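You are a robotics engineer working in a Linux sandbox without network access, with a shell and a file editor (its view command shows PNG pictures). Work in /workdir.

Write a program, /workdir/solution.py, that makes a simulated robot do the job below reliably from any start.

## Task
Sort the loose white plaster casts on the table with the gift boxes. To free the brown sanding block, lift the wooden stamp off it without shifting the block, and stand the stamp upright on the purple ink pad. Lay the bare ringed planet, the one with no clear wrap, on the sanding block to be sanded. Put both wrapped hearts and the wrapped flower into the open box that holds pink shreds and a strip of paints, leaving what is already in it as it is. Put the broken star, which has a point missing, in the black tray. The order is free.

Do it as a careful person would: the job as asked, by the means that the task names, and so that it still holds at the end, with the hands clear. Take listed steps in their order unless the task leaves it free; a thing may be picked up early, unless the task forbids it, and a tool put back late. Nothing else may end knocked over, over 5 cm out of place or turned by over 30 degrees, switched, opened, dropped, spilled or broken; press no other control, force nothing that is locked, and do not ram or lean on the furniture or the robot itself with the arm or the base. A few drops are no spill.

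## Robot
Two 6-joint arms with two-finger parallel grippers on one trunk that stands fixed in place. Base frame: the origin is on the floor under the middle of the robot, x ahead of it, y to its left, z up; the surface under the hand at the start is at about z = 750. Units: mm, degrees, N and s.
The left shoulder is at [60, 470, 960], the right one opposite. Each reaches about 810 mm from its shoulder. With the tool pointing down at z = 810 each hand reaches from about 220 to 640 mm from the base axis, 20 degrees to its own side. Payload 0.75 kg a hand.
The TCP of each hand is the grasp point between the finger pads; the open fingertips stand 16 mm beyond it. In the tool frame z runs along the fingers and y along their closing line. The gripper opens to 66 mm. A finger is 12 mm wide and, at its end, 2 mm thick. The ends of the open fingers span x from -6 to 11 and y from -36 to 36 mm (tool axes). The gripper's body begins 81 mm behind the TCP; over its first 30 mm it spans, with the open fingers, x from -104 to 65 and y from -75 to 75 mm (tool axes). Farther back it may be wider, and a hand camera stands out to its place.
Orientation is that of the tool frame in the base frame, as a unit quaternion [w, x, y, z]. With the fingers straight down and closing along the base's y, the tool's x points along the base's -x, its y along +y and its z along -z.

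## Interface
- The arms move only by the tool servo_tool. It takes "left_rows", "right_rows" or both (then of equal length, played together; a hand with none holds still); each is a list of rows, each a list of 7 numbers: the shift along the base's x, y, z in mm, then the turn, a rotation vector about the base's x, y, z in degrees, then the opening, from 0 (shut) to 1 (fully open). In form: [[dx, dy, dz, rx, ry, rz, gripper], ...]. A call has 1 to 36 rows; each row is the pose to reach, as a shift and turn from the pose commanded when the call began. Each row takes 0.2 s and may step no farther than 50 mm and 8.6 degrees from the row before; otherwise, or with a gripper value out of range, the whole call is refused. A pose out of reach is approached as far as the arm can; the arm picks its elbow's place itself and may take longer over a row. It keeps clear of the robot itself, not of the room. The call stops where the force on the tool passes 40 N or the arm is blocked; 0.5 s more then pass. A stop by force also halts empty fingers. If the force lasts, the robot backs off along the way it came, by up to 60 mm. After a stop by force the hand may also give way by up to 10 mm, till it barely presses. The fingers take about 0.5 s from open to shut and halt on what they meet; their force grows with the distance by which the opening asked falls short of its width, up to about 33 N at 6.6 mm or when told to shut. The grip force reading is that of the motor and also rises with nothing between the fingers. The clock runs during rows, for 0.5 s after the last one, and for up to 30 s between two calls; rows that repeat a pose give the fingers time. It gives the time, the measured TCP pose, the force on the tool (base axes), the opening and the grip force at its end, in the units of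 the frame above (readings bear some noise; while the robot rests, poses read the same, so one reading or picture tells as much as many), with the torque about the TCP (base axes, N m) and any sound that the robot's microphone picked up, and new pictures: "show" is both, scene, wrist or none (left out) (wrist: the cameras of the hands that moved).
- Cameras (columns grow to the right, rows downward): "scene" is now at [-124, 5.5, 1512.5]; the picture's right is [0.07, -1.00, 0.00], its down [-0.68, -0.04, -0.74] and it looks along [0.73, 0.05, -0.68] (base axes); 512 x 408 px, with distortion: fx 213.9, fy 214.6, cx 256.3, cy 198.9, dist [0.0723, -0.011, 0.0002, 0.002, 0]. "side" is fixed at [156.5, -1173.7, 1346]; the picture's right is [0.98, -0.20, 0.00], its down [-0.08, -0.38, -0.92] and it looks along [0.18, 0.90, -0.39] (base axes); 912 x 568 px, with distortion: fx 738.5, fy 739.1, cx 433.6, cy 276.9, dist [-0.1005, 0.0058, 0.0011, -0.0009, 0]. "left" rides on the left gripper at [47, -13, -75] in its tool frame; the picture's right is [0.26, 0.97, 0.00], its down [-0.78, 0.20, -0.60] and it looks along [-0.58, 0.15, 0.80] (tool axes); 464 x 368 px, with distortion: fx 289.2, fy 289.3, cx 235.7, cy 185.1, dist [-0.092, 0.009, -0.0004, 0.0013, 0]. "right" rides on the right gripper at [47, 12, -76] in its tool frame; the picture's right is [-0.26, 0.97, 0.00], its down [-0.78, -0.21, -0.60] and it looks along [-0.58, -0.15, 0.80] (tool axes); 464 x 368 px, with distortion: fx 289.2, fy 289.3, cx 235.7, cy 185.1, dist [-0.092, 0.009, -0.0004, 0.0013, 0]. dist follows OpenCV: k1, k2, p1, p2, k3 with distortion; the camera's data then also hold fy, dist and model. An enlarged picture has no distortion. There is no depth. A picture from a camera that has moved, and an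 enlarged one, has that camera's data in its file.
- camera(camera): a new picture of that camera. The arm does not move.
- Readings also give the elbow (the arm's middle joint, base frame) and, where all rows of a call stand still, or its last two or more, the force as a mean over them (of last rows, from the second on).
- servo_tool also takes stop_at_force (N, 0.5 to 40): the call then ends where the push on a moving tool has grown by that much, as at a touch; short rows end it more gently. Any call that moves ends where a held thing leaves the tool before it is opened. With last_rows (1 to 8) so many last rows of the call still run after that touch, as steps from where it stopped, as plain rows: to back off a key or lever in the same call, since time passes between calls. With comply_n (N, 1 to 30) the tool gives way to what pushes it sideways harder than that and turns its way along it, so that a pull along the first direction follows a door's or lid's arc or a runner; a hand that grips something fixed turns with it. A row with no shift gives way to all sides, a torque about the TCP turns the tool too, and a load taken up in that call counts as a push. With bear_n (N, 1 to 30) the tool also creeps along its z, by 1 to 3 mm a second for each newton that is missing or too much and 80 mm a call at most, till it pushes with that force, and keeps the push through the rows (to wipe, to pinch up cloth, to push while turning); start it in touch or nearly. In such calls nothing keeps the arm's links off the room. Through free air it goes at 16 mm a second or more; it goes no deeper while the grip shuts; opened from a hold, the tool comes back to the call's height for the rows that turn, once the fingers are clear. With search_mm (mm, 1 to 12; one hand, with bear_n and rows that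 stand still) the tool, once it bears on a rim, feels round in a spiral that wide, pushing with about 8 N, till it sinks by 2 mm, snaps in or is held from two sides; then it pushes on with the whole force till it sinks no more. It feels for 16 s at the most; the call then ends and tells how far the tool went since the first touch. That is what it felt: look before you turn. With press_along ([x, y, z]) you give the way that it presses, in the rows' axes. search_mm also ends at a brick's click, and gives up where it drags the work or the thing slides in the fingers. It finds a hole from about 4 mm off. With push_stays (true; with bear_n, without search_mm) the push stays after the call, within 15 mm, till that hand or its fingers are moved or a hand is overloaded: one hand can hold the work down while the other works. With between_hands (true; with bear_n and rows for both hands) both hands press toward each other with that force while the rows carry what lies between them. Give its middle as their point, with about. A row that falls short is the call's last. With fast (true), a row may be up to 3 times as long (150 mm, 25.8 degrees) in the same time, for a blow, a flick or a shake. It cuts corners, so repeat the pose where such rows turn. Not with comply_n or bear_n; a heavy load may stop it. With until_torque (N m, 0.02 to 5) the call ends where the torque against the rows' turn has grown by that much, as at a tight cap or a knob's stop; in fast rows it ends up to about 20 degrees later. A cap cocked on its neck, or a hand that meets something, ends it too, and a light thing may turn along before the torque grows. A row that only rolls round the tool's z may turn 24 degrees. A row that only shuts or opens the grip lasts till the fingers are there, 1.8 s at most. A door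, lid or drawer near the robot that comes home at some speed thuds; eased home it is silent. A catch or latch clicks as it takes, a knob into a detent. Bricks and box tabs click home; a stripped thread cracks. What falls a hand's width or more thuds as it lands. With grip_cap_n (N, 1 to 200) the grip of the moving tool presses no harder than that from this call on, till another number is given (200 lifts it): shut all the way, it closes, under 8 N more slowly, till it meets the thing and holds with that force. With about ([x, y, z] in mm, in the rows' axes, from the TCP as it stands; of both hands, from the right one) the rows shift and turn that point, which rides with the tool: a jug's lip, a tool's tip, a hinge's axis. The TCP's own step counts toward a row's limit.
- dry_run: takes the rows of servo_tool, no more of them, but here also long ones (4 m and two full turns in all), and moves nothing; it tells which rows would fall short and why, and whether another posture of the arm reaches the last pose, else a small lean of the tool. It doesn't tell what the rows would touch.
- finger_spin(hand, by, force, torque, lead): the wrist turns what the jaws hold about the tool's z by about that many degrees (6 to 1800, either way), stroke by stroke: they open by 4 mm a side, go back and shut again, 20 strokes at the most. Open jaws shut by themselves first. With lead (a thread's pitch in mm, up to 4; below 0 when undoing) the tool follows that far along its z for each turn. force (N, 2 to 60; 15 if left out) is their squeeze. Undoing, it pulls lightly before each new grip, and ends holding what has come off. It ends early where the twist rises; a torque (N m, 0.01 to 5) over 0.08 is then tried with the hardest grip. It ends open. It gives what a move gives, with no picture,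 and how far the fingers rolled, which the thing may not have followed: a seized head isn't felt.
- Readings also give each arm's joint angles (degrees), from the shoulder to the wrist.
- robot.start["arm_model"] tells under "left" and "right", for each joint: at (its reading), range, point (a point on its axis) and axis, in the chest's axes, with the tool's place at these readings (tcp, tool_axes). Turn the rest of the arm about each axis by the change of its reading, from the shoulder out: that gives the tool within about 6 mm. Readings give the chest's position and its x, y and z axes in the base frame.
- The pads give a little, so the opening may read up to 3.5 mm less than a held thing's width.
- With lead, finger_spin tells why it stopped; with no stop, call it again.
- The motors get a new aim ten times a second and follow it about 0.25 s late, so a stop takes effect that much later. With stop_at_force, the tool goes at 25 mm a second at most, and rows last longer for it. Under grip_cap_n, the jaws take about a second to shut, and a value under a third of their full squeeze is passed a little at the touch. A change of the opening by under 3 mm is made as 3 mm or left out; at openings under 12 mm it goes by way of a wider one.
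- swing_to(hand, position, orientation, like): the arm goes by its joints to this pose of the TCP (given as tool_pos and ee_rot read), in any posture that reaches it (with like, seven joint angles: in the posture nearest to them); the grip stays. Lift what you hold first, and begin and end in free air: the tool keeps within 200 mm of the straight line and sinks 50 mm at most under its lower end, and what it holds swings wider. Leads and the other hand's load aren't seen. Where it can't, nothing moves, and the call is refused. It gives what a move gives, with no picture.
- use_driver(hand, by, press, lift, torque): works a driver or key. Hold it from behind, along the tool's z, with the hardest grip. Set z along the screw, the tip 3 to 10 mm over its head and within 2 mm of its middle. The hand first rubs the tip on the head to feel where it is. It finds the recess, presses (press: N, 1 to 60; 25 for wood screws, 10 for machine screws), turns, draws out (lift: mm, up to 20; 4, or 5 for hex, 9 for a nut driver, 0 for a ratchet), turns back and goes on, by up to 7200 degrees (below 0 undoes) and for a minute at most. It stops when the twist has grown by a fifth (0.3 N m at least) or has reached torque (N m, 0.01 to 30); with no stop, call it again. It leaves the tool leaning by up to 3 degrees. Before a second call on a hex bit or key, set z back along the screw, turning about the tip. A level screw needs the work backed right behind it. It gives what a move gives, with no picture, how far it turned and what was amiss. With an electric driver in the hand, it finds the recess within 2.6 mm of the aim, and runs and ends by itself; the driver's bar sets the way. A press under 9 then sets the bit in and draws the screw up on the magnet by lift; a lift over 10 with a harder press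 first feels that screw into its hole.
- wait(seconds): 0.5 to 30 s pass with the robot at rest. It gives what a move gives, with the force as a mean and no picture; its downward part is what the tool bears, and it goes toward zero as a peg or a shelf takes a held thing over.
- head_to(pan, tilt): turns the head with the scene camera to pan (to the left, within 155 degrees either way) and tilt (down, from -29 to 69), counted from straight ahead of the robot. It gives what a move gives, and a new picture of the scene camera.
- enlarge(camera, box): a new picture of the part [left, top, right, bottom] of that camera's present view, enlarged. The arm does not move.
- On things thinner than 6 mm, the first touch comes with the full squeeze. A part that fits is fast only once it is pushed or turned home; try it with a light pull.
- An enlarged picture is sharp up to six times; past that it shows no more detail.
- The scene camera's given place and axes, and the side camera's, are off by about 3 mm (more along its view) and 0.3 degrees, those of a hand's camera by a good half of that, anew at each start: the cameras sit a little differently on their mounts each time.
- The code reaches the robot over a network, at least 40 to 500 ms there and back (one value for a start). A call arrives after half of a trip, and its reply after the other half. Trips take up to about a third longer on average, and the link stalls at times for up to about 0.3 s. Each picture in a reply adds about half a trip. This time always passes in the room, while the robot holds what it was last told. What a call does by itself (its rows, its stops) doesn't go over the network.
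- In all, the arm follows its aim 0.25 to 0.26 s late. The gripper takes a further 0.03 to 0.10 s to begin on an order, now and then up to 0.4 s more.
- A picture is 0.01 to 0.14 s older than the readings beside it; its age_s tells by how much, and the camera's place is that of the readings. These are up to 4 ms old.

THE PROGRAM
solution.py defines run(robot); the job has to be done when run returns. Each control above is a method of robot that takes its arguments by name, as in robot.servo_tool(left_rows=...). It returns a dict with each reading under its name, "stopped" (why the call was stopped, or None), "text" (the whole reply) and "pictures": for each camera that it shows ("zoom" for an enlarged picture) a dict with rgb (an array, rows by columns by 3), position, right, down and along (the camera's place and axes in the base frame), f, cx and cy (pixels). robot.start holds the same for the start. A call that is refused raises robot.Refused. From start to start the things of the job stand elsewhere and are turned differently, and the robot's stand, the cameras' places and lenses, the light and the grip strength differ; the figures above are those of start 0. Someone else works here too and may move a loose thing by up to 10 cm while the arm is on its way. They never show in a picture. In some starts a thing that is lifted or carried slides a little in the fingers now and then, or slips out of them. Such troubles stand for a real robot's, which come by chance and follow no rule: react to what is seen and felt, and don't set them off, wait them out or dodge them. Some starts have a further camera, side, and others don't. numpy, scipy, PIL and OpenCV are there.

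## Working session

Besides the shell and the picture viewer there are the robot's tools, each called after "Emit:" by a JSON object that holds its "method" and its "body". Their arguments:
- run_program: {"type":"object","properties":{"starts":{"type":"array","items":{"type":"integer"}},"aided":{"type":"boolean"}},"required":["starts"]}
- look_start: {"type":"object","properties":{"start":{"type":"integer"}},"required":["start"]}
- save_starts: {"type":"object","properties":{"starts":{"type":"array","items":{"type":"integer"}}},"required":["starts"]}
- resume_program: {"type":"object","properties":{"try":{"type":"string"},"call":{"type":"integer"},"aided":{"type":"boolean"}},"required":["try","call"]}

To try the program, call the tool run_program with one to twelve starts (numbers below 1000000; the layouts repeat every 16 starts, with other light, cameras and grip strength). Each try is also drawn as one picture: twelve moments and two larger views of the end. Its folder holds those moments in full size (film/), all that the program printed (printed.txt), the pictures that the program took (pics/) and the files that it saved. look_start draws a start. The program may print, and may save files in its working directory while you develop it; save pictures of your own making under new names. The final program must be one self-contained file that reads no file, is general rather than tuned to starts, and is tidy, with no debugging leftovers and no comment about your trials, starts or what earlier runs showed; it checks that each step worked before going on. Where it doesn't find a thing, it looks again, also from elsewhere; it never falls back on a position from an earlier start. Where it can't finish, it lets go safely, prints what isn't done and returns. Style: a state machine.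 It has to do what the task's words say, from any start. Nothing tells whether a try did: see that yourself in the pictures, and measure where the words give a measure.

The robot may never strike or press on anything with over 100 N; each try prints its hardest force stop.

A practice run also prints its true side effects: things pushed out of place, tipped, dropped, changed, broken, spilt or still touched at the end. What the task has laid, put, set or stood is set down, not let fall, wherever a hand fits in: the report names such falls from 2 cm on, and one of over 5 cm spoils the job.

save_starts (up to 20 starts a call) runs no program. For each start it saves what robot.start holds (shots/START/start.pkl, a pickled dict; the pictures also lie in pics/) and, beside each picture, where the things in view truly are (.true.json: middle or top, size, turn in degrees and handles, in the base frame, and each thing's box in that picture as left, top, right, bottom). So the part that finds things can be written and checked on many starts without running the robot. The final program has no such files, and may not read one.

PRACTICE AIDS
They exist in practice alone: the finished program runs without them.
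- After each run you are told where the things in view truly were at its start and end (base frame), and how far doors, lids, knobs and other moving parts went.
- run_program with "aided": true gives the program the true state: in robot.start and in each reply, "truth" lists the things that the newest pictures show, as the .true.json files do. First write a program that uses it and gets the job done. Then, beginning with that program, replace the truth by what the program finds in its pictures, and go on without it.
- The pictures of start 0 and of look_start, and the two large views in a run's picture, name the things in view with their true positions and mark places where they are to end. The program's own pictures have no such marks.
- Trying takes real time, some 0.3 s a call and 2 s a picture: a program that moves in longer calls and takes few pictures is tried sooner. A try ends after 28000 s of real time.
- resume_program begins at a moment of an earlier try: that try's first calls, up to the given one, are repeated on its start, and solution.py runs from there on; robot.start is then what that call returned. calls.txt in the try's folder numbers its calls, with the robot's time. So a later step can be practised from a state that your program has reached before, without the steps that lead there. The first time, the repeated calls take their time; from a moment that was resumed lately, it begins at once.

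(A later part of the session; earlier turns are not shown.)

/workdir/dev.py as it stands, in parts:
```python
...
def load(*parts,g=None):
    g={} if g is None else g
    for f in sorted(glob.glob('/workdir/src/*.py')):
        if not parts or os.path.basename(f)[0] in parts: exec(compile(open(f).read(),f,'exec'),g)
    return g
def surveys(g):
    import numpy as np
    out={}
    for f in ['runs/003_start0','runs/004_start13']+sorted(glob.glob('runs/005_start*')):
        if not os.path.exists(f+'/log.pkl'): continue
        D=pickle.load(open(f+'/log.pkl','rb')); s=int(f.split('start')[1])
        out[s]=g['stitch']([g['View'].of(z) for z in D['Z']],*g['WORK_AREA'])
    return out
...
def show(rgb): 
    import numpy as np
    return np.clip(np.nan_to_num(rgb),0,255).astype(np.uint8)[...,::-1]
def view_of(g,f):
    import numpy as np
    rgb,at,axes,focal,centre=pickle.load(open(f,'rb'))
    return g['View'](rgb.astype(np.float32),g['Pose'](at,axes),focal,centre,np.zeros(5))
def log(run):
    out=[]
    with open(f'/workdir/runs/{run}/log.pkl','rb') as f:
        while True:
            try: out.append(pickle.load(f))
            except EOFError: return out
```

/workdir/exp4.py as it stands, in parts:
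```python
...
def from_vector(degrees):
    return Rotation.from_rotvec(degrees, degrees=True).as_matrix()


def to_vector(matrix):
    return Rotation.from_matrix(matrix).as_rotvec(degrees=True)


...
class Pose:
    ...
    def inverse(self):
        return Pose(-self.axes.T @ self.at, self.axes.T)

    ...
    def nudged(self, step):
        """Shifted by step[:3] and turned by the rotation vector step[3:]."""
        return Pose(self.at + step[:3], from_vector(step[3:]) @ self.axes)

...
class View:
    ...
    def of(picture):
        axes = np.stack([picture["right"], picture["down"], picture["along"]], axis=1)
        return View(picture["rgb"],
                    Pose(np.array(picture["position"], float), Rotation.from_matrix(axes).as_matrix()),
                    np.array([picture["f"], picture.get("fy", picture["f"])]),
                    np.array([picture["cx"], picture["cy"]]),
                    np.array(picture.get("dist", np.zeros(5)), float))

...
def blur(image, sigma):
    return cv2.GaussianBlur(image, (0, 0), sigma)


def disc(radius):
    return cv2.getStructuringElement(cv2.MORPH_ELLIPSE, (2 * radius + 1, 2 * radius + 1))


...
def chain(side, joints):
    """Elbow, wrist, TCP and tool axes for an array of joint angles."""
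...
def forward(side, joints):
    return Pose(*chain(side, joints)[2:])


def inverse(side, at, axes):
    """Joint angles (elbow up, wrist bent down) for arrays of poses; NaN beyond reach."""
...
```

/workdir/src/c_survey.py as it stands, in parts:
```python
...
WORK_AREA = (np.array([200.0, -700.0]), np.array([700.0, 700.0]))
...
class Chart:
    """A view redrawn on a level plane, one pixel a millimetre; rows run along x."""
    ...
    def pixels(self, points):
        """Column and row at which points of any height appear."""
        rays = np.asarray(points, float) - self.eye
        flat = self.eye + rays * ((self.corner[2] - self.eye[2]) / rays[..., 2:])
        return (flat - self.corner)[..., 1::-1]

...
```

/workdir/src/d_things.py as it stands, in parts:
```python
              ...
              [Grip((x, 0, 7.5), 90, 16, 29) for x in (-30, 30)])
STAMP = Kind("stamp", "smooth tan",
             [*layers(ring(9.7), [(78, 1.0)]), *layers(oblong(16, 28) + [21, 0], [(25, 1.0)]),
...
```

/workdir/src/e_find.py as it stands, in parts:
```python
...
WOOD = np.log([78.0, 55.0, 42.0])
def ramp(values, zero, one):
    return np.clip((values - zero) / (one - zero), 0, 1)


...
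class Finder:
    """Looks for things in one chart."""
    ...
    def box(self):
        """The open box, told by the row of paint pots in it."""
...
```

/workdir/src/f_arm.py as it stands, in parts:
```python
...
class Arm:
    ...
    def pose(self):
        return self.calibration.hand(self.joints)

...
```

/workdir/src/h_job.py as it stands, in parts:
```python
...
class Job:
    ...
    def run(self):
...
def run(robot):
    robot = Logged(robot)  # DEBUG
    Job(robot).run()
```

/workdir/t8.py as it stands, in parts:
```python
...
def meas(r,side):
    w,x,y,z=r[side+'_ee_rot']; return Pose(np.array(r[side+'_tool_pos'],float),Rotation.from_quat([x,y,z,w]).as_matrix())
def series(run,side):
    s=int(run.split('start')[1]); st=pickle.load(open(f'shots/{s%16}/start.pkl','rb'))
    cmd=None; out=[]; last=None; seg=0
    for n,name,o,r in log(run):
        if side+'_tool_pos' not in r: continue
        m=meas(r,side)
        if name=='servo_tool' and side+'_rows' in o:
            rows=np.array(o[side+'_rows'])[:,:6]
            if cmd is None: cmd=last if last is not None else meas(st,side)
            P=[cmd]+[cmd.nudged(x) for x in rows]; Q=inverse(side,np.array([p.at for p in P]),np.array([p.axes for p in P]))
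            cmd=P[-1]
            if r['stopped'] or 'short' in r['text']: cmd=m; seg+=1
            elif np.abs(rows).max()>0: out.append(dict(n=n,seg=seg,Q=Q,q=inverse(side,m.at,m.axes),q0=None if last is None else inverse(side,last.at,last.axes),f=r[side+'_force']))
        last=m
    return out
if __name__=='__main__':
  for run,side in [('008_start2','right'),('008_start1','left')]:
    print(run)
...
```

```bash
cd /workdir; cat > t9.py <<'EOF'
from t8 import *
from scipy.optimize import least_squares
def jac(side,q):
    e0,w0,t0,a0=chain(side,q); e,w,t,a=chain(side,q+np.eye(6)*1e-3); k=np.radians(1e-3)
    J=np.c_[(t-t0)/k/1000,np.radians(to_vector(a@a0.T))/k]   # rows joints
    G=np.stack([(e-e0)[:,2],(w-w0)[:,2],(t-t0)[:,2]],1)/k/1000
    return J,G
def gather(run,side):
    s=int(run.split('start')[1]); st=pickle.load(open(f'shots/{s%16}/start.pkl','rb'))
    cmd=None; out=[]; last=None; seg=0
    for n,name,o,r in log(run):
        if side+'_tool_pos' not in r: continue
        m=meas(r,side)
        if name=='servo_tool' and side+'_rows' in o:
            rows=np.array(o[side+'_rows'])[:,:6]
            if cmd is None: cmd=last if last is not None else meas(st,side)
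            P=[cmd]+[cmd.nudged(x) for x in rows]; cmd=P[-1]
            if r['stopped'] or 'short' in r['text']: cmd=m; seg+=1
            elif last is not None and np.abs(rows).max()>0:
                q=inverse(side,m.at,m.axes); J,G=jac(side,q)
                out.append(dict(run=run,side=side,n=n,seg=(run,side,seg),cmd=cmd,P=P,q=q,q0=inverse(side,last.at,last.axes),tau=J@np.r_[r[side+'_force'],r[side+'_moment']],G=G))
        last=m
    return out
if __name__=='__main__':
    D=sum([gather(*a) for a in [('008_start2','right'),('008_start1','left'),('008_start0','left')]],[])
    segs=sorted({d['seg'] for d in D}); si=np.array([segs.index(d['seg']) for d in D])
    tau=np.array([d['tau'] for d in D]); G=np.array([d['G'] for d in D]); q=np.array([d['q'] for d in D])
    def lags(p):
        off=p[24:].reshape(-1,6); C=[d['cmd'].nudged(off[i]) for d,i in zip(D,si)]
        return np.array([inverse(d['side'],c.at,c.axes) for d,c in zip(D,C)])-q
    def res(p): return np.r_[(lags(p)-(p[:6]*tau+(G*p[6:24].reshape(6,3)).sum(2))).ravel(),p[6:]*1e-3]
    r=least_squares(res,np.zeros(24+6*len(segs)),loss='soft_l1',f_scale=.1); p=r.x
    print('compliance deg/Nm',p[:6]); print(p[6:24].reshape(6,3)); print(segs); print(p[24:].reshape(-1,6)); R=res(p)[:6*len(D)].reshape(-1,6); print('rms',R.std(0),np.median(abs(R),0))
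    L=lags(p)
    for d,l in list(zip(D,L))[:56]: print(d['n'],'dq',(d['q']-d['q0']).round(1),'fr',(d['tau']*p[:6]),'sag',(d['G']*p[6:24].reshape(6,3)).sum(1)[1:5])
EOF
python3 t9.py
```

```text
compliance deg/Nm [-0.17 -0.35 -0.13 -0.41 -0.1  -5.31]
[[ 0.    0.   -0.  ]
 [ 0.39  5.71 -4.5 ]
 [ 0.    1.65  1.  ]
 [-0.   -0.    2.41]
 [-0.    0.    0.85]
 [-0.    0.    0.  ]]
[('008_start0', 'left', 0), ('008_start0', 'left', 1), ('008_start1', 'left', 0), ('008_start2', 'right', 0)]
[[-0.82 -0.49  3.31 -0.36  1.17  0.93]
 [ 2.72  1.31  2.35 -0.47 -0.25  0.08]
 [ 2.44  2.71  8.8   0.52  0.23  0.11]
 [ 1.82  0.2   9.    1.06 -0.72 -0.44]]
rms [0.51 0.77 0.62 1.32 1.11 1.57] [0.29 0.48 0.29 0.99 0.68 0.87]
2 dq [-64.3 -39.2  34.7   0.2   3.5 -63.8] fr [-0.03 -0.09  0.41 -0.07  0.16 -0.17] sag [-0.25 -0.79  0.   -0.  ]
15 dq [ 36.5  21.1   7.8   1.9 -24.1  35.3] fr [-0.01  0.59  0.21  0.04 -0.03  0.53] sag [-0.48 -0.71  0.02  0.01]
17 dq [  0.6  -8.7  17.9   2.2 -22.3 -52.7] fr [-0.03 -0.01  0.48 -0.05  0.19  0.15] sag [-0.17 -0.69  0.02 -0.03]
19 dq [  9.7   5.2  -5.5 -18.    8.1 121.3] fr [ 0.13 -0.17 -0.43 -0.05 -0.16 -0.13] sag [-0.32 -0.67 -0.08 -0.  ]
23 dq [ -7.9  11.9   0.5  12.2 -11.5 -69.2] fr [-0.06  0.71  0.29 -0.    0.02  0.25] sag [-0.4  -0.55 -0.01  0.  ]
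26 dq [-0.4  7.6  0.5 -0.1 -7.9 -1.2] fr [-0.04  0.36 -0.06 -0.06 -0.06 -0.21] sag [-0.42 -0.47 -0.    0.  ]
27 dq [-0.1  5.5 -1.  -0.1 -5.2  0. ] fr [-0.03  0.02 -0.42 -0.06 -0.21 -0.23] sag [-0.43 -0.42 -0.   -0.  ]
31 dq [ 0.2 -2.2  0.8  0.2  2.5  0.1] fr [ 0.01 -0.4   0.41  0.07  0.24  0.45] sag [-0.43 -0.43 -0.    0.  ]
38 dq [-0.3  2.2 -0.7  0.1 -2.4 -0.4] fr [-0.04  0.08 -0.46 -0.05 -0.23 -0.03] sag [-0.43 -0.42 -0.   -0.  ]
40 dq [  0.7 -13.1  -0.3   0.1  13.4   0.6] fr [ 0.04 -0.94 -0.21  0.07  0.05  0.27] sag [-0.39 -0.56 -0.01 -0.  ]
44 dq [ -1.3   0.2  -0.1  -0.1   0.5 -87.2] fr [-0.05  0.26 -0.07 -0.02 -0.09  0.31] sag [-0.4  -0.56 -0.01 -0.  ]
46 dq [ 1.   7.1  2.   0.5 -9.   0.1] fr [0.   0.73 0.24 0.06 0.01 0.35] sag [-0.41 -0.46 -0.   -0.  ]
47 dq [ 0.5  5.1 -0.6 -0.6 -4.8  0.9] fr [ 0.05 -0.15 -0.48 -0.02 -0.22 -0.45] sag [-0.42 -0.41 -0.   -0.  ]
51 dq [-0.5 -2.1  1.   0.8  2.9 -1.3] fr [-0.05 -0.39  0.14  0.01  0.1   0.31] sag [-0.43 -0.43 -0.    0.  ]
58 dq [ 0.1  0.9 -1.2  0.1 -2.   0. ] fr [ 0.14  2.35 -0.37  0.17 -0.39  0.06] sag [-0.39 -0.45 -0.   -0.01]
60 dq [ -1.4 -11.5  -1.2   0.3  13.3  -1.6] fr [-0.   -1.02 -0.25  0.01  0.03  0.02] sag [-0.36 -0.59 -0.01 -0.01]
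64 dq [ 13.4   1.4   3.6   2.8 -14.  102.8] fr [0.03 0.59 0.23 0.04 0.02 0.33] sag [-0.2  -0.57  0.   -0.03]
66 dq [-0.3  8.7 -2.1 -0.  -6.5  0.8] fr [-0.06 -0.13 -0.49  0.   -0.22  0.31] sag [-0.24 -0.5   0.   -0.03]
67 dq [-0.   5.7 -1.2  0.3 -4.4 -0.4] fr [-0.06 -0.   -0.43  0.01 -0.19  0.23] sag [-0.26 -0.45  0.   -0.03]
71 dq [-4.6 -2.1  4.5  3.5 -1.5 -7.9] fr [-0.08 -0.4   0.42 -0.01  0.14  0.5 ] sag [-0.25 -0.42  0.01 -0.03]
77 dq [  0.3 -15.1   2.2  -2.6  13.1   3. ] fr [ 0.03 -0.15  0.42 -0.05  0.23 -0.49] sag [-0.2  -0.56  0.01 -0.03]
81 dq [-11.6  25.6 -39.4  10.7  35.3  -9.8] fr [-0.17 -0.22 -0.54  0.12 -0.23  0.15] sag [-0.77 -0.62  0.09  0.03]
83 dq [ 1.8  4.8  1.3  1.  -5.7 -2. ] fr [ 0.04  0.73  0.18 -0.12 -0.02 -0.3 ] sag [-0.78 -0.57  0.09  0.04]
84 dq [ 0.7  2.9  0.6  0.5 -3.2 -0.8] fr [ 0.12  1.74  0.41  0.05 -0.02 -0.11] sag [-0.78 -0.54  0.08  0.04]
88 dq [ 0.1 -0.7 -0.7  0.1  1.3  0.8] fr [ 0.01 -1.28 -0.26  0.19  0.04  0.21] sag [-0.78 -0.55  0.08  0.04]
95 dq [ 0.   0.8  0.8  0.2 -1.7 -1.5] fr [ 0.07  0.87  0.26 -0.02  0.01  0.05] sag [-0.77 -0.54  0.08  0.04]
97 dq [-2.1 -6.9 -3.3 -1.8 10.6  1.5] fr [-0.03 -1.2  -0.22  0.07  0.06 -0.05] sag [-0.78 -0.62  0.09  0.04]
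15 dq [-36.5  30.   -3.2  -2.3 -21.4 -35.1] fr [ 0.03 -0.31 -0.59 -0.08 -0.29 -0.46] sag [-0.56 -0.72 -0.02  0.01]
17 dq [ -7.5  -3.6  13.6  12.4 -14.6 -66.8] fr [ 0.07  0.03  0.57 -0.04  0.24  0.13] sag [-0.42 -0.67  0.06  0.  ]
19 dq [  9.   -4.5   5.6 -17.9  -9.2 119. ] fr [-0.06 -0.37  0.17 -0.    0.15  0.18] sag [-0.26 -0.69 -0.04 -0.02]
23 dq [ 5.2  5.2  0.8  4.6 -5.4 72.5] fr [0.03 0.74 0.26 0.1  0.01 0.31] sag [-0.29 -0.64 -0.01 -0.02]
24 dq [ 4.9  4.7  0.7  3.5 -4.7 67.4] fr [ 0.07  0.38 -0.07  0.07 -0.04  0.07] sag [-0.32 -0.59  0.   -0.02]
27 dq [ 0.1  6.6  2.2  0.5 -9.7 -1.1] fr [0.01 0.73 0.28 0.04 0.03 0.2 ] sag [-0.32 -0.5   0.   -0.02]
28 dq [ 0.1  5.3  0.1  0.3 -5.6 -0.4] fr [-0.01  0.82  0.3   0.01  0.05  0.11] sag [-0.32 -0.44  0.   -0.02]
32 dq [-0.5 -2.1  0.1 -0.6  2.5  0.5] fr [-0.06 -0.53  0.35 -0.06  0.2  -0.21] sag [-0.33 -0.46  0.   -0.02]
39 dq [ 0.2  2.1 -0.7  1.  -2.3 -1. ] fr [-0.01 -0.13 -0.51  0.04 -0.23  0.38] sag [-0.33 -0.44  0.   -0.02]
41 dq [ -0.3 -12.1  -1.3  -0.8  13.2   0.8] fr [-0.02 -1.18 -0.34 -0.02 -0.02 -0.01] sag [-0.29 -0.59  0.   -0.02]
45 dq [-10.5   3.2  -2.5  20.7   6.9 -84.7] fr [-0.19 -0.31 -0.58  0.05 -0.21 -0.36] sag [-0.4  -0.57  0.09  0.  ]
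47 dq [ 1.1  6.4  1.2  3.6 -7.1 -3.6] fr [ 0.11  0.74  0.25 -0.01  0.02  0.36] sag [-0.41 -0.49  0.07  0.01]
48 dq [ 0.5  5.  -0.3  4.8 -4.5 -4.8] fr [-0.03  0.13 -0.35  0.15 -0.18  0.32] sag [-0.41 -0.44  0.07  0.01]
52 dq [-0.4 -1.8  0.5 -1.8  2.4  2.5] fr [ 0.1  -0.42  0.49 -0.15  0.28 -0.2 ] sag [-0.42 -0.45  0.07  0.01]
59 dq [ 0.2  1.7 -0.5  2.5 -2.7 -3. ] fr [-0.08  0.13 -0.28  0.08 -0.16  0.21] sag [-0.4  -0.44  0.07  0.01]
61 dq [ -1.9 -11.6  -0.7  -7.9  11.7   7.7] fr [-0.07 -1.09 -0.33  0.09 -0.   -0.16] sag [-0.39 -0.57  0.09  0.  ]
65 dq [ 36.7   0.8  10.3 -76.8  -3.2  38.4] fr [ 0.02  0.69  0.31  0.26 -0.02 -0.37] sag [-0.29 -0.46 -0.14  0.05]
67 dq [ -4.6   7.   -0.7 -13.1  -5.3   7.8] fr [ 0.09  0.01 -0.42 -0.32 -0.14 -0.18] sag [-0.25 -0.4  -0.12  0.06]
68 dq [-3.4  4.9 -1.3 -8.2 -2.6  6.1] fr [-0.    0.72 -0.25 -0.24 -0.15 -0.19] sag [-0.23 -0.37 -0.1   0.07]
72 dq [ 0.4 -2.4  0.8  4.7  1.  -5.3] fr [-0.22 -0.6   0.36  0.24  0.2   0.2 ] sag [-0.24 -0.38 -0.11  0.07]
79 dq [-0.4  2.4 -1.  -3.7 -1.1  4.2] fr [ 0.04  0.3  -0.42 -0.35 -0.14 -0.55] sag [-0.23 -0.37 -0.1   0.07]
81 dq [  8.4 -12.7   3.6  18.3   7.2 -13.1] fr [-0.16 -0.13  0.46  0.26  0.21 -0.24] sag [-0.25 -0.47 -0.14  0.05]
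85 dq [ -21.6  -12.5   -2.    45.7   11.4 -135.9] fr [ 0.07 -0.38 -0.59 -0.08 -0.19  0.15] sag [-0.38 -0.58 -0.06  0.01]
86 dq [ -18.8   15.1  -11.5   36.9   -4.1 -120.2] fr [-0.07 -0.22 -0.51  0.22 -0.24  0.22] sag [-0.45 -0.56  0.1   0.01]
88 dq [ 3.   5.7  1.7  5.4 -7.8 -1.3] fr [ 0.02  0.76  0.24 -0.08 -0.    0.27] sag [-0.44 -0.48  0.09  0.02]
89 dq [ 1.8  3.6 -0.1  3.3 -4.2 -1.9] fr [ 0.1   0.87 -0.57  0.38 -0.3  -0.43] sag [-0.43 -0.45  0.08  0.02]
93 dq [ 0.6 -1.  -0.2 -1.8  1.1  2.7] fr [-0.01 -1.09 -0.28  0.18  0.01  0.09] sag [-0.43 -0.46  0.08  0.01]
15 dq [-12.6  16.2  13.3  -0.4 -24.8 -13.2] fr [-0.01  0.3   0.03 -0.04 -0.06 -0.2 ] sag [-0.44 -0.7  -0.    0.01]
17 dq [ -5.7  -6.   14.7   8.8 -16.8 -63.6] fr [-0.05  0.07  0.48 -0.18  0.18  0.09] sag [-0.23 -0.67  0.05 -0.01]
```

```bash
cd /workdir; cat > t10.py <<'EOF'
from t9 import *
def dataset(pairs):
    D=sum([gather(*a) for a in pairs],[])
    for d in D:
        d['f']=None
    return D
def offs(P,o): return inverse_(P,o)
def qcmd(d,o):
    at=np.array([p.at for p in d['P']])+o[:3]; ax=np.array([p.axes for p in d['P']])@from_vector(o[3:]); return inverse(d['side'],at,ax)
if __name__=='__main__':
    D=dataset([('008_start2','right'),('008_start1','left'),('008_start0','left')])
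    D=[d for d in D if d['seg'][2]==0]
    segs=sorted({d['seg'] for d in D})
    for sg in segs:
        E=[d for d in D if d['seg']==sg]
        # backlash model: q follows the command within a band
        def sim(p,d):
            Q=qcmd(d,p[:6]); q=d['q0'].copy(); sag=np.r_[0,d['G'][1]@p[12:15],d['G'][2,1:]@p[15:17],d['G'][3,2]*p[17],d['G'][4,2]*p[18],0]
            b=p[6:12]+np.r_[0,p[19]*(-d['G'][1,1]-.3),p[20]*(-d['G'][2,1]-.18),0,0,0]
            for c in Q[1:]: q=np.clip(q,c-sag-b,c-sag+b)
            return q
        def res(p): return np.r_[np.concatenate([sim(p,d)-d['q'] for d in E]),p[12:]*3e-3]
        r=least_squares(res,np.r_[np.zeros(6),.2,.9,.5,.2,.3,.2,np.zeros(9)],loss='soft_l1',f_scale=.1); p=r.x
        R=res(p)[:6*len(E)].reshape(-1,6); print(sg,'off',p[:6],'band',p[6:12],'sag',p[12:19],'load',p[19:]); print('rms',R.std(0),np.median(abs(R),0))
        if sg==segs[-1]:
          for d,r in zip(E,R): print(d['n'],'dq',(d['q']-d['q0']).round(1),'lag',qcmd(d,p[:6])[-1]-d['q'],'res',r)
EOF
python3 t10.py
```

```text
('008_start0', 'left', 0) off [ 0.36 -0.37  6.61  0.68 -1.04  0.02] band [0.16 0.84 0.34 0.28 0.27 0.38] sag [ 0.9   3.8  -1.22 -1.3   2.16  2.86  1.28] load [-0.15  0.39]
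rms [0.34 0.34 0.16 0.48 0.31 0.48] [0.08 0.06 0.07 0.23 0.07 0.35]
('008_start1', 'left', 0) off [-0.85  1.57 10.04  1.12 -0.57  0.04] band [0.16 0.82 0.38 0.14 0.26 0.22] sag [ 0.78  1.74  1.05 -0.8   1.78  2.28 -0.55] load [2.7  0.93]
rms [0.12 0.17 0.11 0.22 0.2  0.27] [0.07 0.09 0.05 0.15 0.12 0.22]
('008_start2', 'right', 0) off [ 0.59  0.57  9.5  -1.08 -0.92  0.19] band [0.12 0.85 0.3  0.23 0.28 0.17] sag [ 1.54  0.61  1.78 -0.78  2.68  2.46 -3.26] load [1.55 0.79]
rms [0.1  0.39 0.1  0.25 0.22 0.35] [0.08 0.07 0.07 0.11 0.08 0.14]
2 dq [-64.3 -39.2  34.7   0.2   3.5 -63.8] lag [-0.08 -1.11 -0.2  -0.05 -0.3  -0.3 ] res [ 0.04  0.09 -0.02 -0.18 -0.02 -0.13]
15 dq [ 36.5  21.1   7.8   1.9 -24.1  35.3] lag [ 0.2  -0.1  -0.08  0.3   0.08  0.2 ] res [ 0.08 -0.18  0.02  0.06  0.41  0.03]
17 dq [  0.6  -8.7  17.9   2.2 -22.3 -52.7] lag [-0.04 -1.37  0.02  0.11 -0.53  0.11] res [-0.17  0.05  0.21 -0.14 -0.35  0.29]
19 dq [  9.7   5.2  -5.5 -18.    8.1 121.3] lag [ 0.14  0.13 -0.74 -0.32  0.2   0.15] res [ 0.02  0.03  0.11 -0.01 -0.08 -0.02]
23 dq [ -7.9  11.9   0.5  12.2 -11.5 -69.2] lag [-0.18 -0.05 -0.12  0.07 -0.02 -0.14] res [-0.05 -0.05 -0.05 -0.15  0.26  0.03]
26 dq [-0.4  7.6  0.5 -0.1 -7.9 -1.2] lag [-0.16 -0.06 -0.12  0.2  -0.36 -0.23] res [-0.03  0.   -0.07  0.13 -0.07 -0.05]
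27 dq [-0.1  5.5 -1.  -0.1 -5.2  0. ] lag [-0.25 -0.19 -0.52  0.37 -0.47 -0.54] res [-0.13 -0.07  0.07  0.15 -0.2  -0.37]
31 dq [ 0.2 -2.2  0.8  0.2  2.5  0.1] lag [ 0.2  -1.94  0.06  0.13  0.34  0.21] res [ 0.07 -0.13  0.08 -0.1   0.07  0.04]
38 dq [-0.3  2.2 -0.7  0.1 -2.4 -0.4] lag [-0.11 -0.24 -0.5   0.24 -0.42 -0.38] res [ 0.01 -0.13  0.08  0.02 -0.15 -0.2 ]
40 dq [  0.7 -13.1  -0.3   0.1  13.4   0.6] lag [ 0.08 -1.67 -0.87  0.18  0.29  0.12] res [-0.05  0.04 -0.14 -0.04  0.   -0.05]
44 dq [ -1.3   0.2  -0.1  -0.1   0.5 -87.2] lag [-0.23 -0.07 -0.71  0.35  0.31 -0.51] res [-0.1  -0.06  0.02  0.13  0.03 -0.33]
46 dq [ 1.   7.1  2.   0.5 -9.   0.1] lag [ 0.02 -0.1  -0.17  0.05  0.05  0.25] res [-0.11 -0.04 -0.14 -0.18  0.33  0.08]
47 dq [ 0.5  5.1 -0.6 -0.6 -4.8  0.9] lag [ 0.02  0.05 -0.74  0.06 -0.25  0.08] res [-0.11  0.15 -0.16  0.29  0.03 -0.09]
51 dq [-0.5 -2.1  1.   0.8  2.9 -1.3] lag [-0.12 -1.65 -0.28  0.16  0.16  0.18] res [ 0.    0.13 -0.27 -0.07 -0.12  0.36]
58 dq [ 0.1  0.9 -1.2  0.1 -2.   0. ] lag [ 0.21  1.91 -0.56  0.3  -0.95 -0.12] res [ 0.09  2.02  0.06  0.07 -0.69 -0.04]
60 dq [ -1.4 -11.5  -1.2   0.3  13.3  -1.6] lag [-0.13 -1.81 -0.71  0.13  0.4   0.06] res [-0.   -0.1   0.05 -0.09  0.1   0.23]
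64 dq [ 13.4   1.4   3.6   2.8 -14.  102.8] lag [ 0.06  0.04 -0.31  0.21  0.04  0.15] res [-0.07  0.11 -0.15 -0.03  0.19 -0.02]
66 dq [-0.3  8.7 -2.1 -0.  -6.5  0.8] lag [-0.12 -0.16 -0.79  0.09 -0.2   0.08] res [ 0.   -0.02 -0.05  0.03 -0.05 -0.09]
67 dq [-0.   5.7 -1.2  0.3 -4.4 -0.4] lag [-0.27 -0.14 -0.8   0.96 -0.08 -1.09] res [-0.15  0.05 -0.12  0.73  0.07 -0.92]
71 dq [-4.6 -2.1  4.5  3.5 -1.5 -7.9] lag [-0.01 -1.88 -0.02 -0.35 -0.16  0.41] res [ 0.12 -0.05  0.08 -0.58 -0.    0.59]
77 dq [  0.3 -15.1   2.2  -2.6  13.1   3. ] lag [ 0.34 -1.77 -0.07 -0.88  0.33  1.18] res [ 0.22 -0.13  0.09 -0.66 -0.07  1.01]
81 dq [-11.6  25.6 -39.4  10.7  35.3  -9.8] lag [-0.04 -0.3  -0.75  0.36  0.21  0.05] res [ 0.08 -0.08 -0.02  0.04  0.06  0.22]
83 dq [ 1.8  4.8  1.3  1.  -5.7 -2. ] lag [ 0.09 -0.31 -0.01  0.2  -0.12 -0.19] res [-0.04 -0.06 -0.02 -0.11  0.3  -0.01]
84 dq [ 0.7  2.9  0.6  0.5 -3.2 -0.8] lag [-0.05 -0.08  0.06  0.56 -0.72 -0.32] res [-0.17  0.18  0.05  0.25 -0.29 -0.14]
88 dq [ 0.1 -0.7 -0.7  0.1  1.3  0.8] lag [ 0.19 -2.37 -0.77  0.33  0.14 -0.09] res [ 0.07  0.03 -0.12  0.02  0.   -0.26]
95 dq [ 0.   0.8  0.8  0.2 -1.7 -1.5] lag [ 0.21 -0.2   0.05  0.35 -0.45  0.17] res [ 0.09  0.07  0.04  0.04 -0.03  0.34]
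97 dq [-2.1 -6.9 -3.3 -1.8 10.6  1.5] lag [ 0.03 -2.36 -0.69 -0.29 -0.07  0.74] res [ 0.15  0.01  0.05 -0.16 -0.21  0.56]
```

```bash
cd /workdir; cat > t11.py <<'EOF'
from t10 import *
def fitall(D):
    segs=sorted({d['seg'] for d in D}); si=[segs.index(d['seg']) for d in D]
    def sim(p,d,i):
        Q=qcmd(d,p[14+6*i:20+6*i]); q=d['q0'].copy()
        sag=np.r_[0,p[6:10],0]*(d['G']@np.r_[p[10],p[11],1.0])
        b=p[:6]+np.r_[0,p[12],p[13],0,0,0]*abs(sag)
        for c in Q[1:]: q=np.clip(q,c-sag-b,c-sag+b)
        return q
    def res(p): return np.r_[np.concatenate([sim(p,d,i)-d['q'] for d,i in zip(D,si)]),(p[10:12]-[.5,1])*.05]
    r=least_squares(res,np.r_[.15,.3,.2,.2,.27,.2,1.2,1.2,2,1,.5,1,.6,.3,np.tile([0,0,9,0,0,0],len(segs))],loss='soft_l1',f_scale=.1); p=r.x
    R=res(p)[:6*len(D)].reshape(-1,6)
    print('band',p[:6],'compl',p[6:10],'mass',p[10:12],'k',p[12:14]); print(p[14:].reshape(-1,6)); print('med',np.median(abs(R),0))
    E=np.array([forward(d['side'],d['q']+r).at-forward(d['side'],d['q']).at for d,r in zip(D,R)]); print('mm',np.percentile(abs(E),[50,80,95],axis=0))
    for i,s in enumerate(segs):
        k=np.array(si)==i; up=np.sign([d['q']-d['q0'] for d in D])[k]; print(s,'band err',np.median(R[k]*up,0))
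if __name__=='__main__':
    pairs=[(r,s) for r in sys.argv[1:] for s in ('left','right')]
    D=[d for d in dataset(pairs) if d['seg'][2]==0]
    cnt={}
    for d in D: cnt[d['seg']]=cnt.get(d['seg'],0)+1
    fitall([d for d in D if cnt[d['seg']]>8])
EOF
python3 t11.py 008_start0 008_start1 008_start2
```

```text
band [0.15 0.4  0.25 0.19 0.26 0.21] compl [1.32 0.86 2.58 0.36] mass [0.92 0.84] k [0.51 0.3 ]
[[ 0.65 -0.32  6.93  0.73 -0.99  0.07]
 [-0.5   1.45  9.92  1.12 -0.57  0.04]
 [ 0.49  0.43  9.25 -1.06 -0.92  0.19]]
med [0.07 0.09 0.08 0.16 0.14 0.22]
mm [[0.47 0.32 0.47]
 [1.05 0.71 0.79]
 [1.37 1.18 1.73]]
('008_start0', 'left', 0) band err [-0.01  0.06  0.01  0.12  0.03  0.14]
('008_start1', 'left', 0) band err [ 0.02 -0.01  0.03 -0.07  0.    0.05]
('008_start2', 'right', 0) band err [-0.02 -0.01 -0.04 -0.05 -0.03 -0.05]
```

```bash
cd /workdir; python3 - <<'EOF'
import cv2,numpy as np
o=[cv2.resize(cv2.imread(f'runs/007_start0/{f}_scene.jpg')[230:440,320:930],None,fx=2.2,fy=2.2,interpolation=cv2.INTER_CUBIC) for f in ('d07','d19')]
cv2.imwrite('v/a.png',np.vstack(o))
EOF
```

```text
(no output)
```

View /workdir/v/a.png

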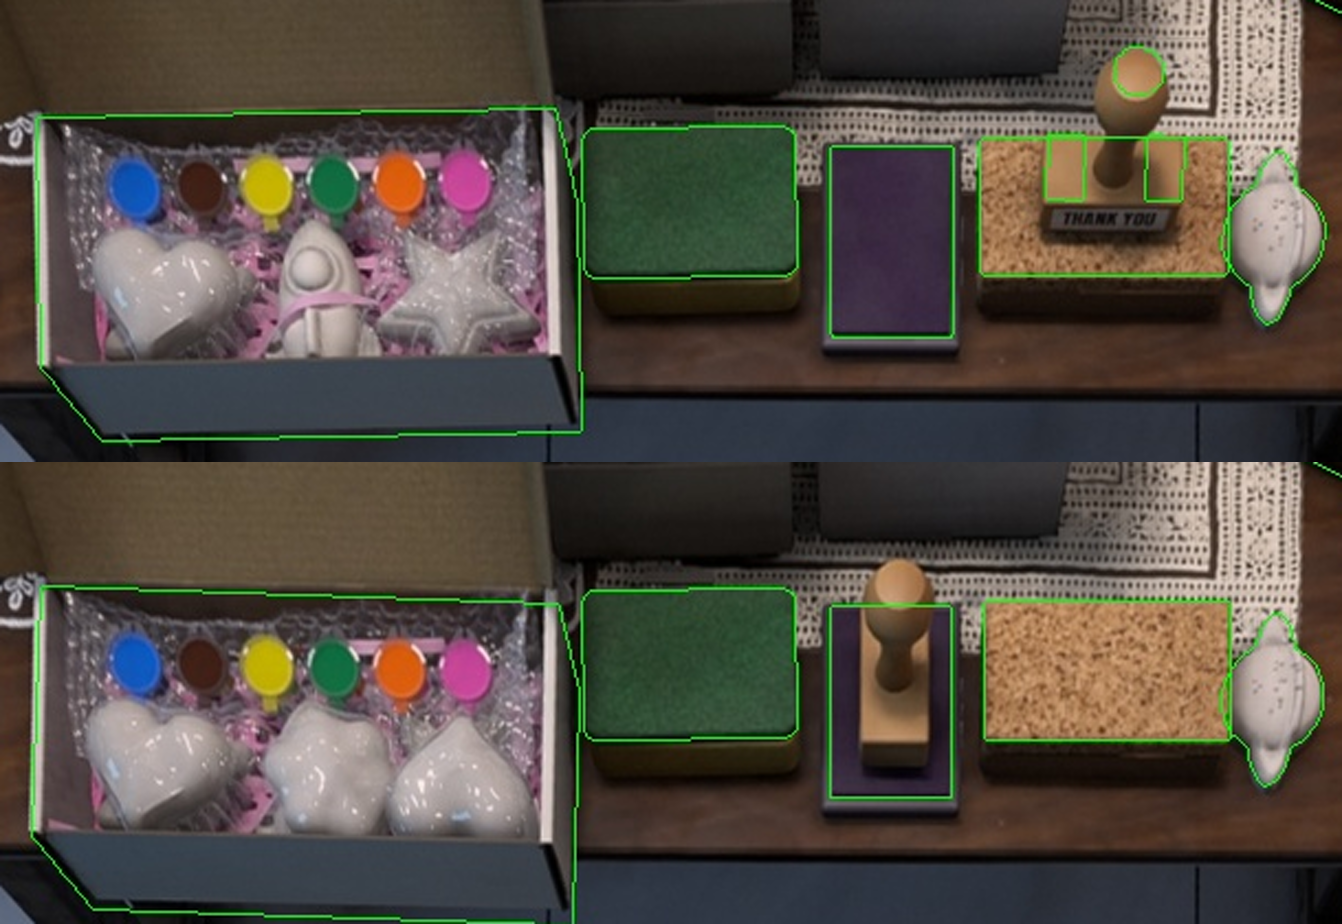

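```bash
cd /workdir; cat > t12.py <<'EOF'
from dev import *
load('a','b','c','d','e','f','g',g=globals())
np.set_printoptions(precision=1,suppress=True,linewidth=200)
V=list(surveys(globals()).values())[:8]+[view_of(globals(),f'runs/007_start0/survey{k}.pkl') for k in ('00','18')]
def cand(chart):
    logs = np.log(blur(chart.rgb, 0.6) + 2)
    warm, yellow = logs[..., 0] - logs[..., 1], logs[..., 1] - logs[..., 2]
    wood = chart.seen & (np.abs(warm - 0.38) < 0.14) & (np.abs(yellow - 0.25) < 0.25) & (logs[..., 0] > 3.6)
    logs += (WOOD - np.median(logs[wood], axis=0)).astype(np.float32)
    red, green, blue = np.moveaxis(logs, -1, 0)
    warm, yellow = red - green, green - blue
    grain = np.sqrt(blur((green - blur(green, 1.5)) ** 2, 1.5))
    sm=blur(ramp(cv2.erode(grain, disc(2)), 0.04, 0.02), 1.0)
    return [sm*ramp(warm,.06,.13)*ramp(yellow-warm,-.04,.04)*ramp(green,3.5,3.9), sm]
rows=[]
for v in V:
    ch=Chart.of(v,*WORK_AREA,760); f=Finder(ch); b=f.box().pose.at
    c=ch.pixels(b+[55,-310,10]).astype(int); w=np.s_[c[1]-70:c[1]+70,c[0]-90:c[0]+90]
    ims=[show(ch.rgb[w])]+[np.repeat((x[w]*255).astype(np.uint8)[...,None],3,2) for x in [f.shares['smooth tan']]+cand(ch)[:1]]
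    rows.append(np.hstack([i[::-1,::-1] for i in ims]))
cv2.imwrite('v/a.png',cv2.resize(np.hstack([np.vstack(rows[:5]),np.vstack(rows[5:])]),None,fx=1.3,fy=1.3))
EOF
python3 t12.py
```

```text
(no output)
```

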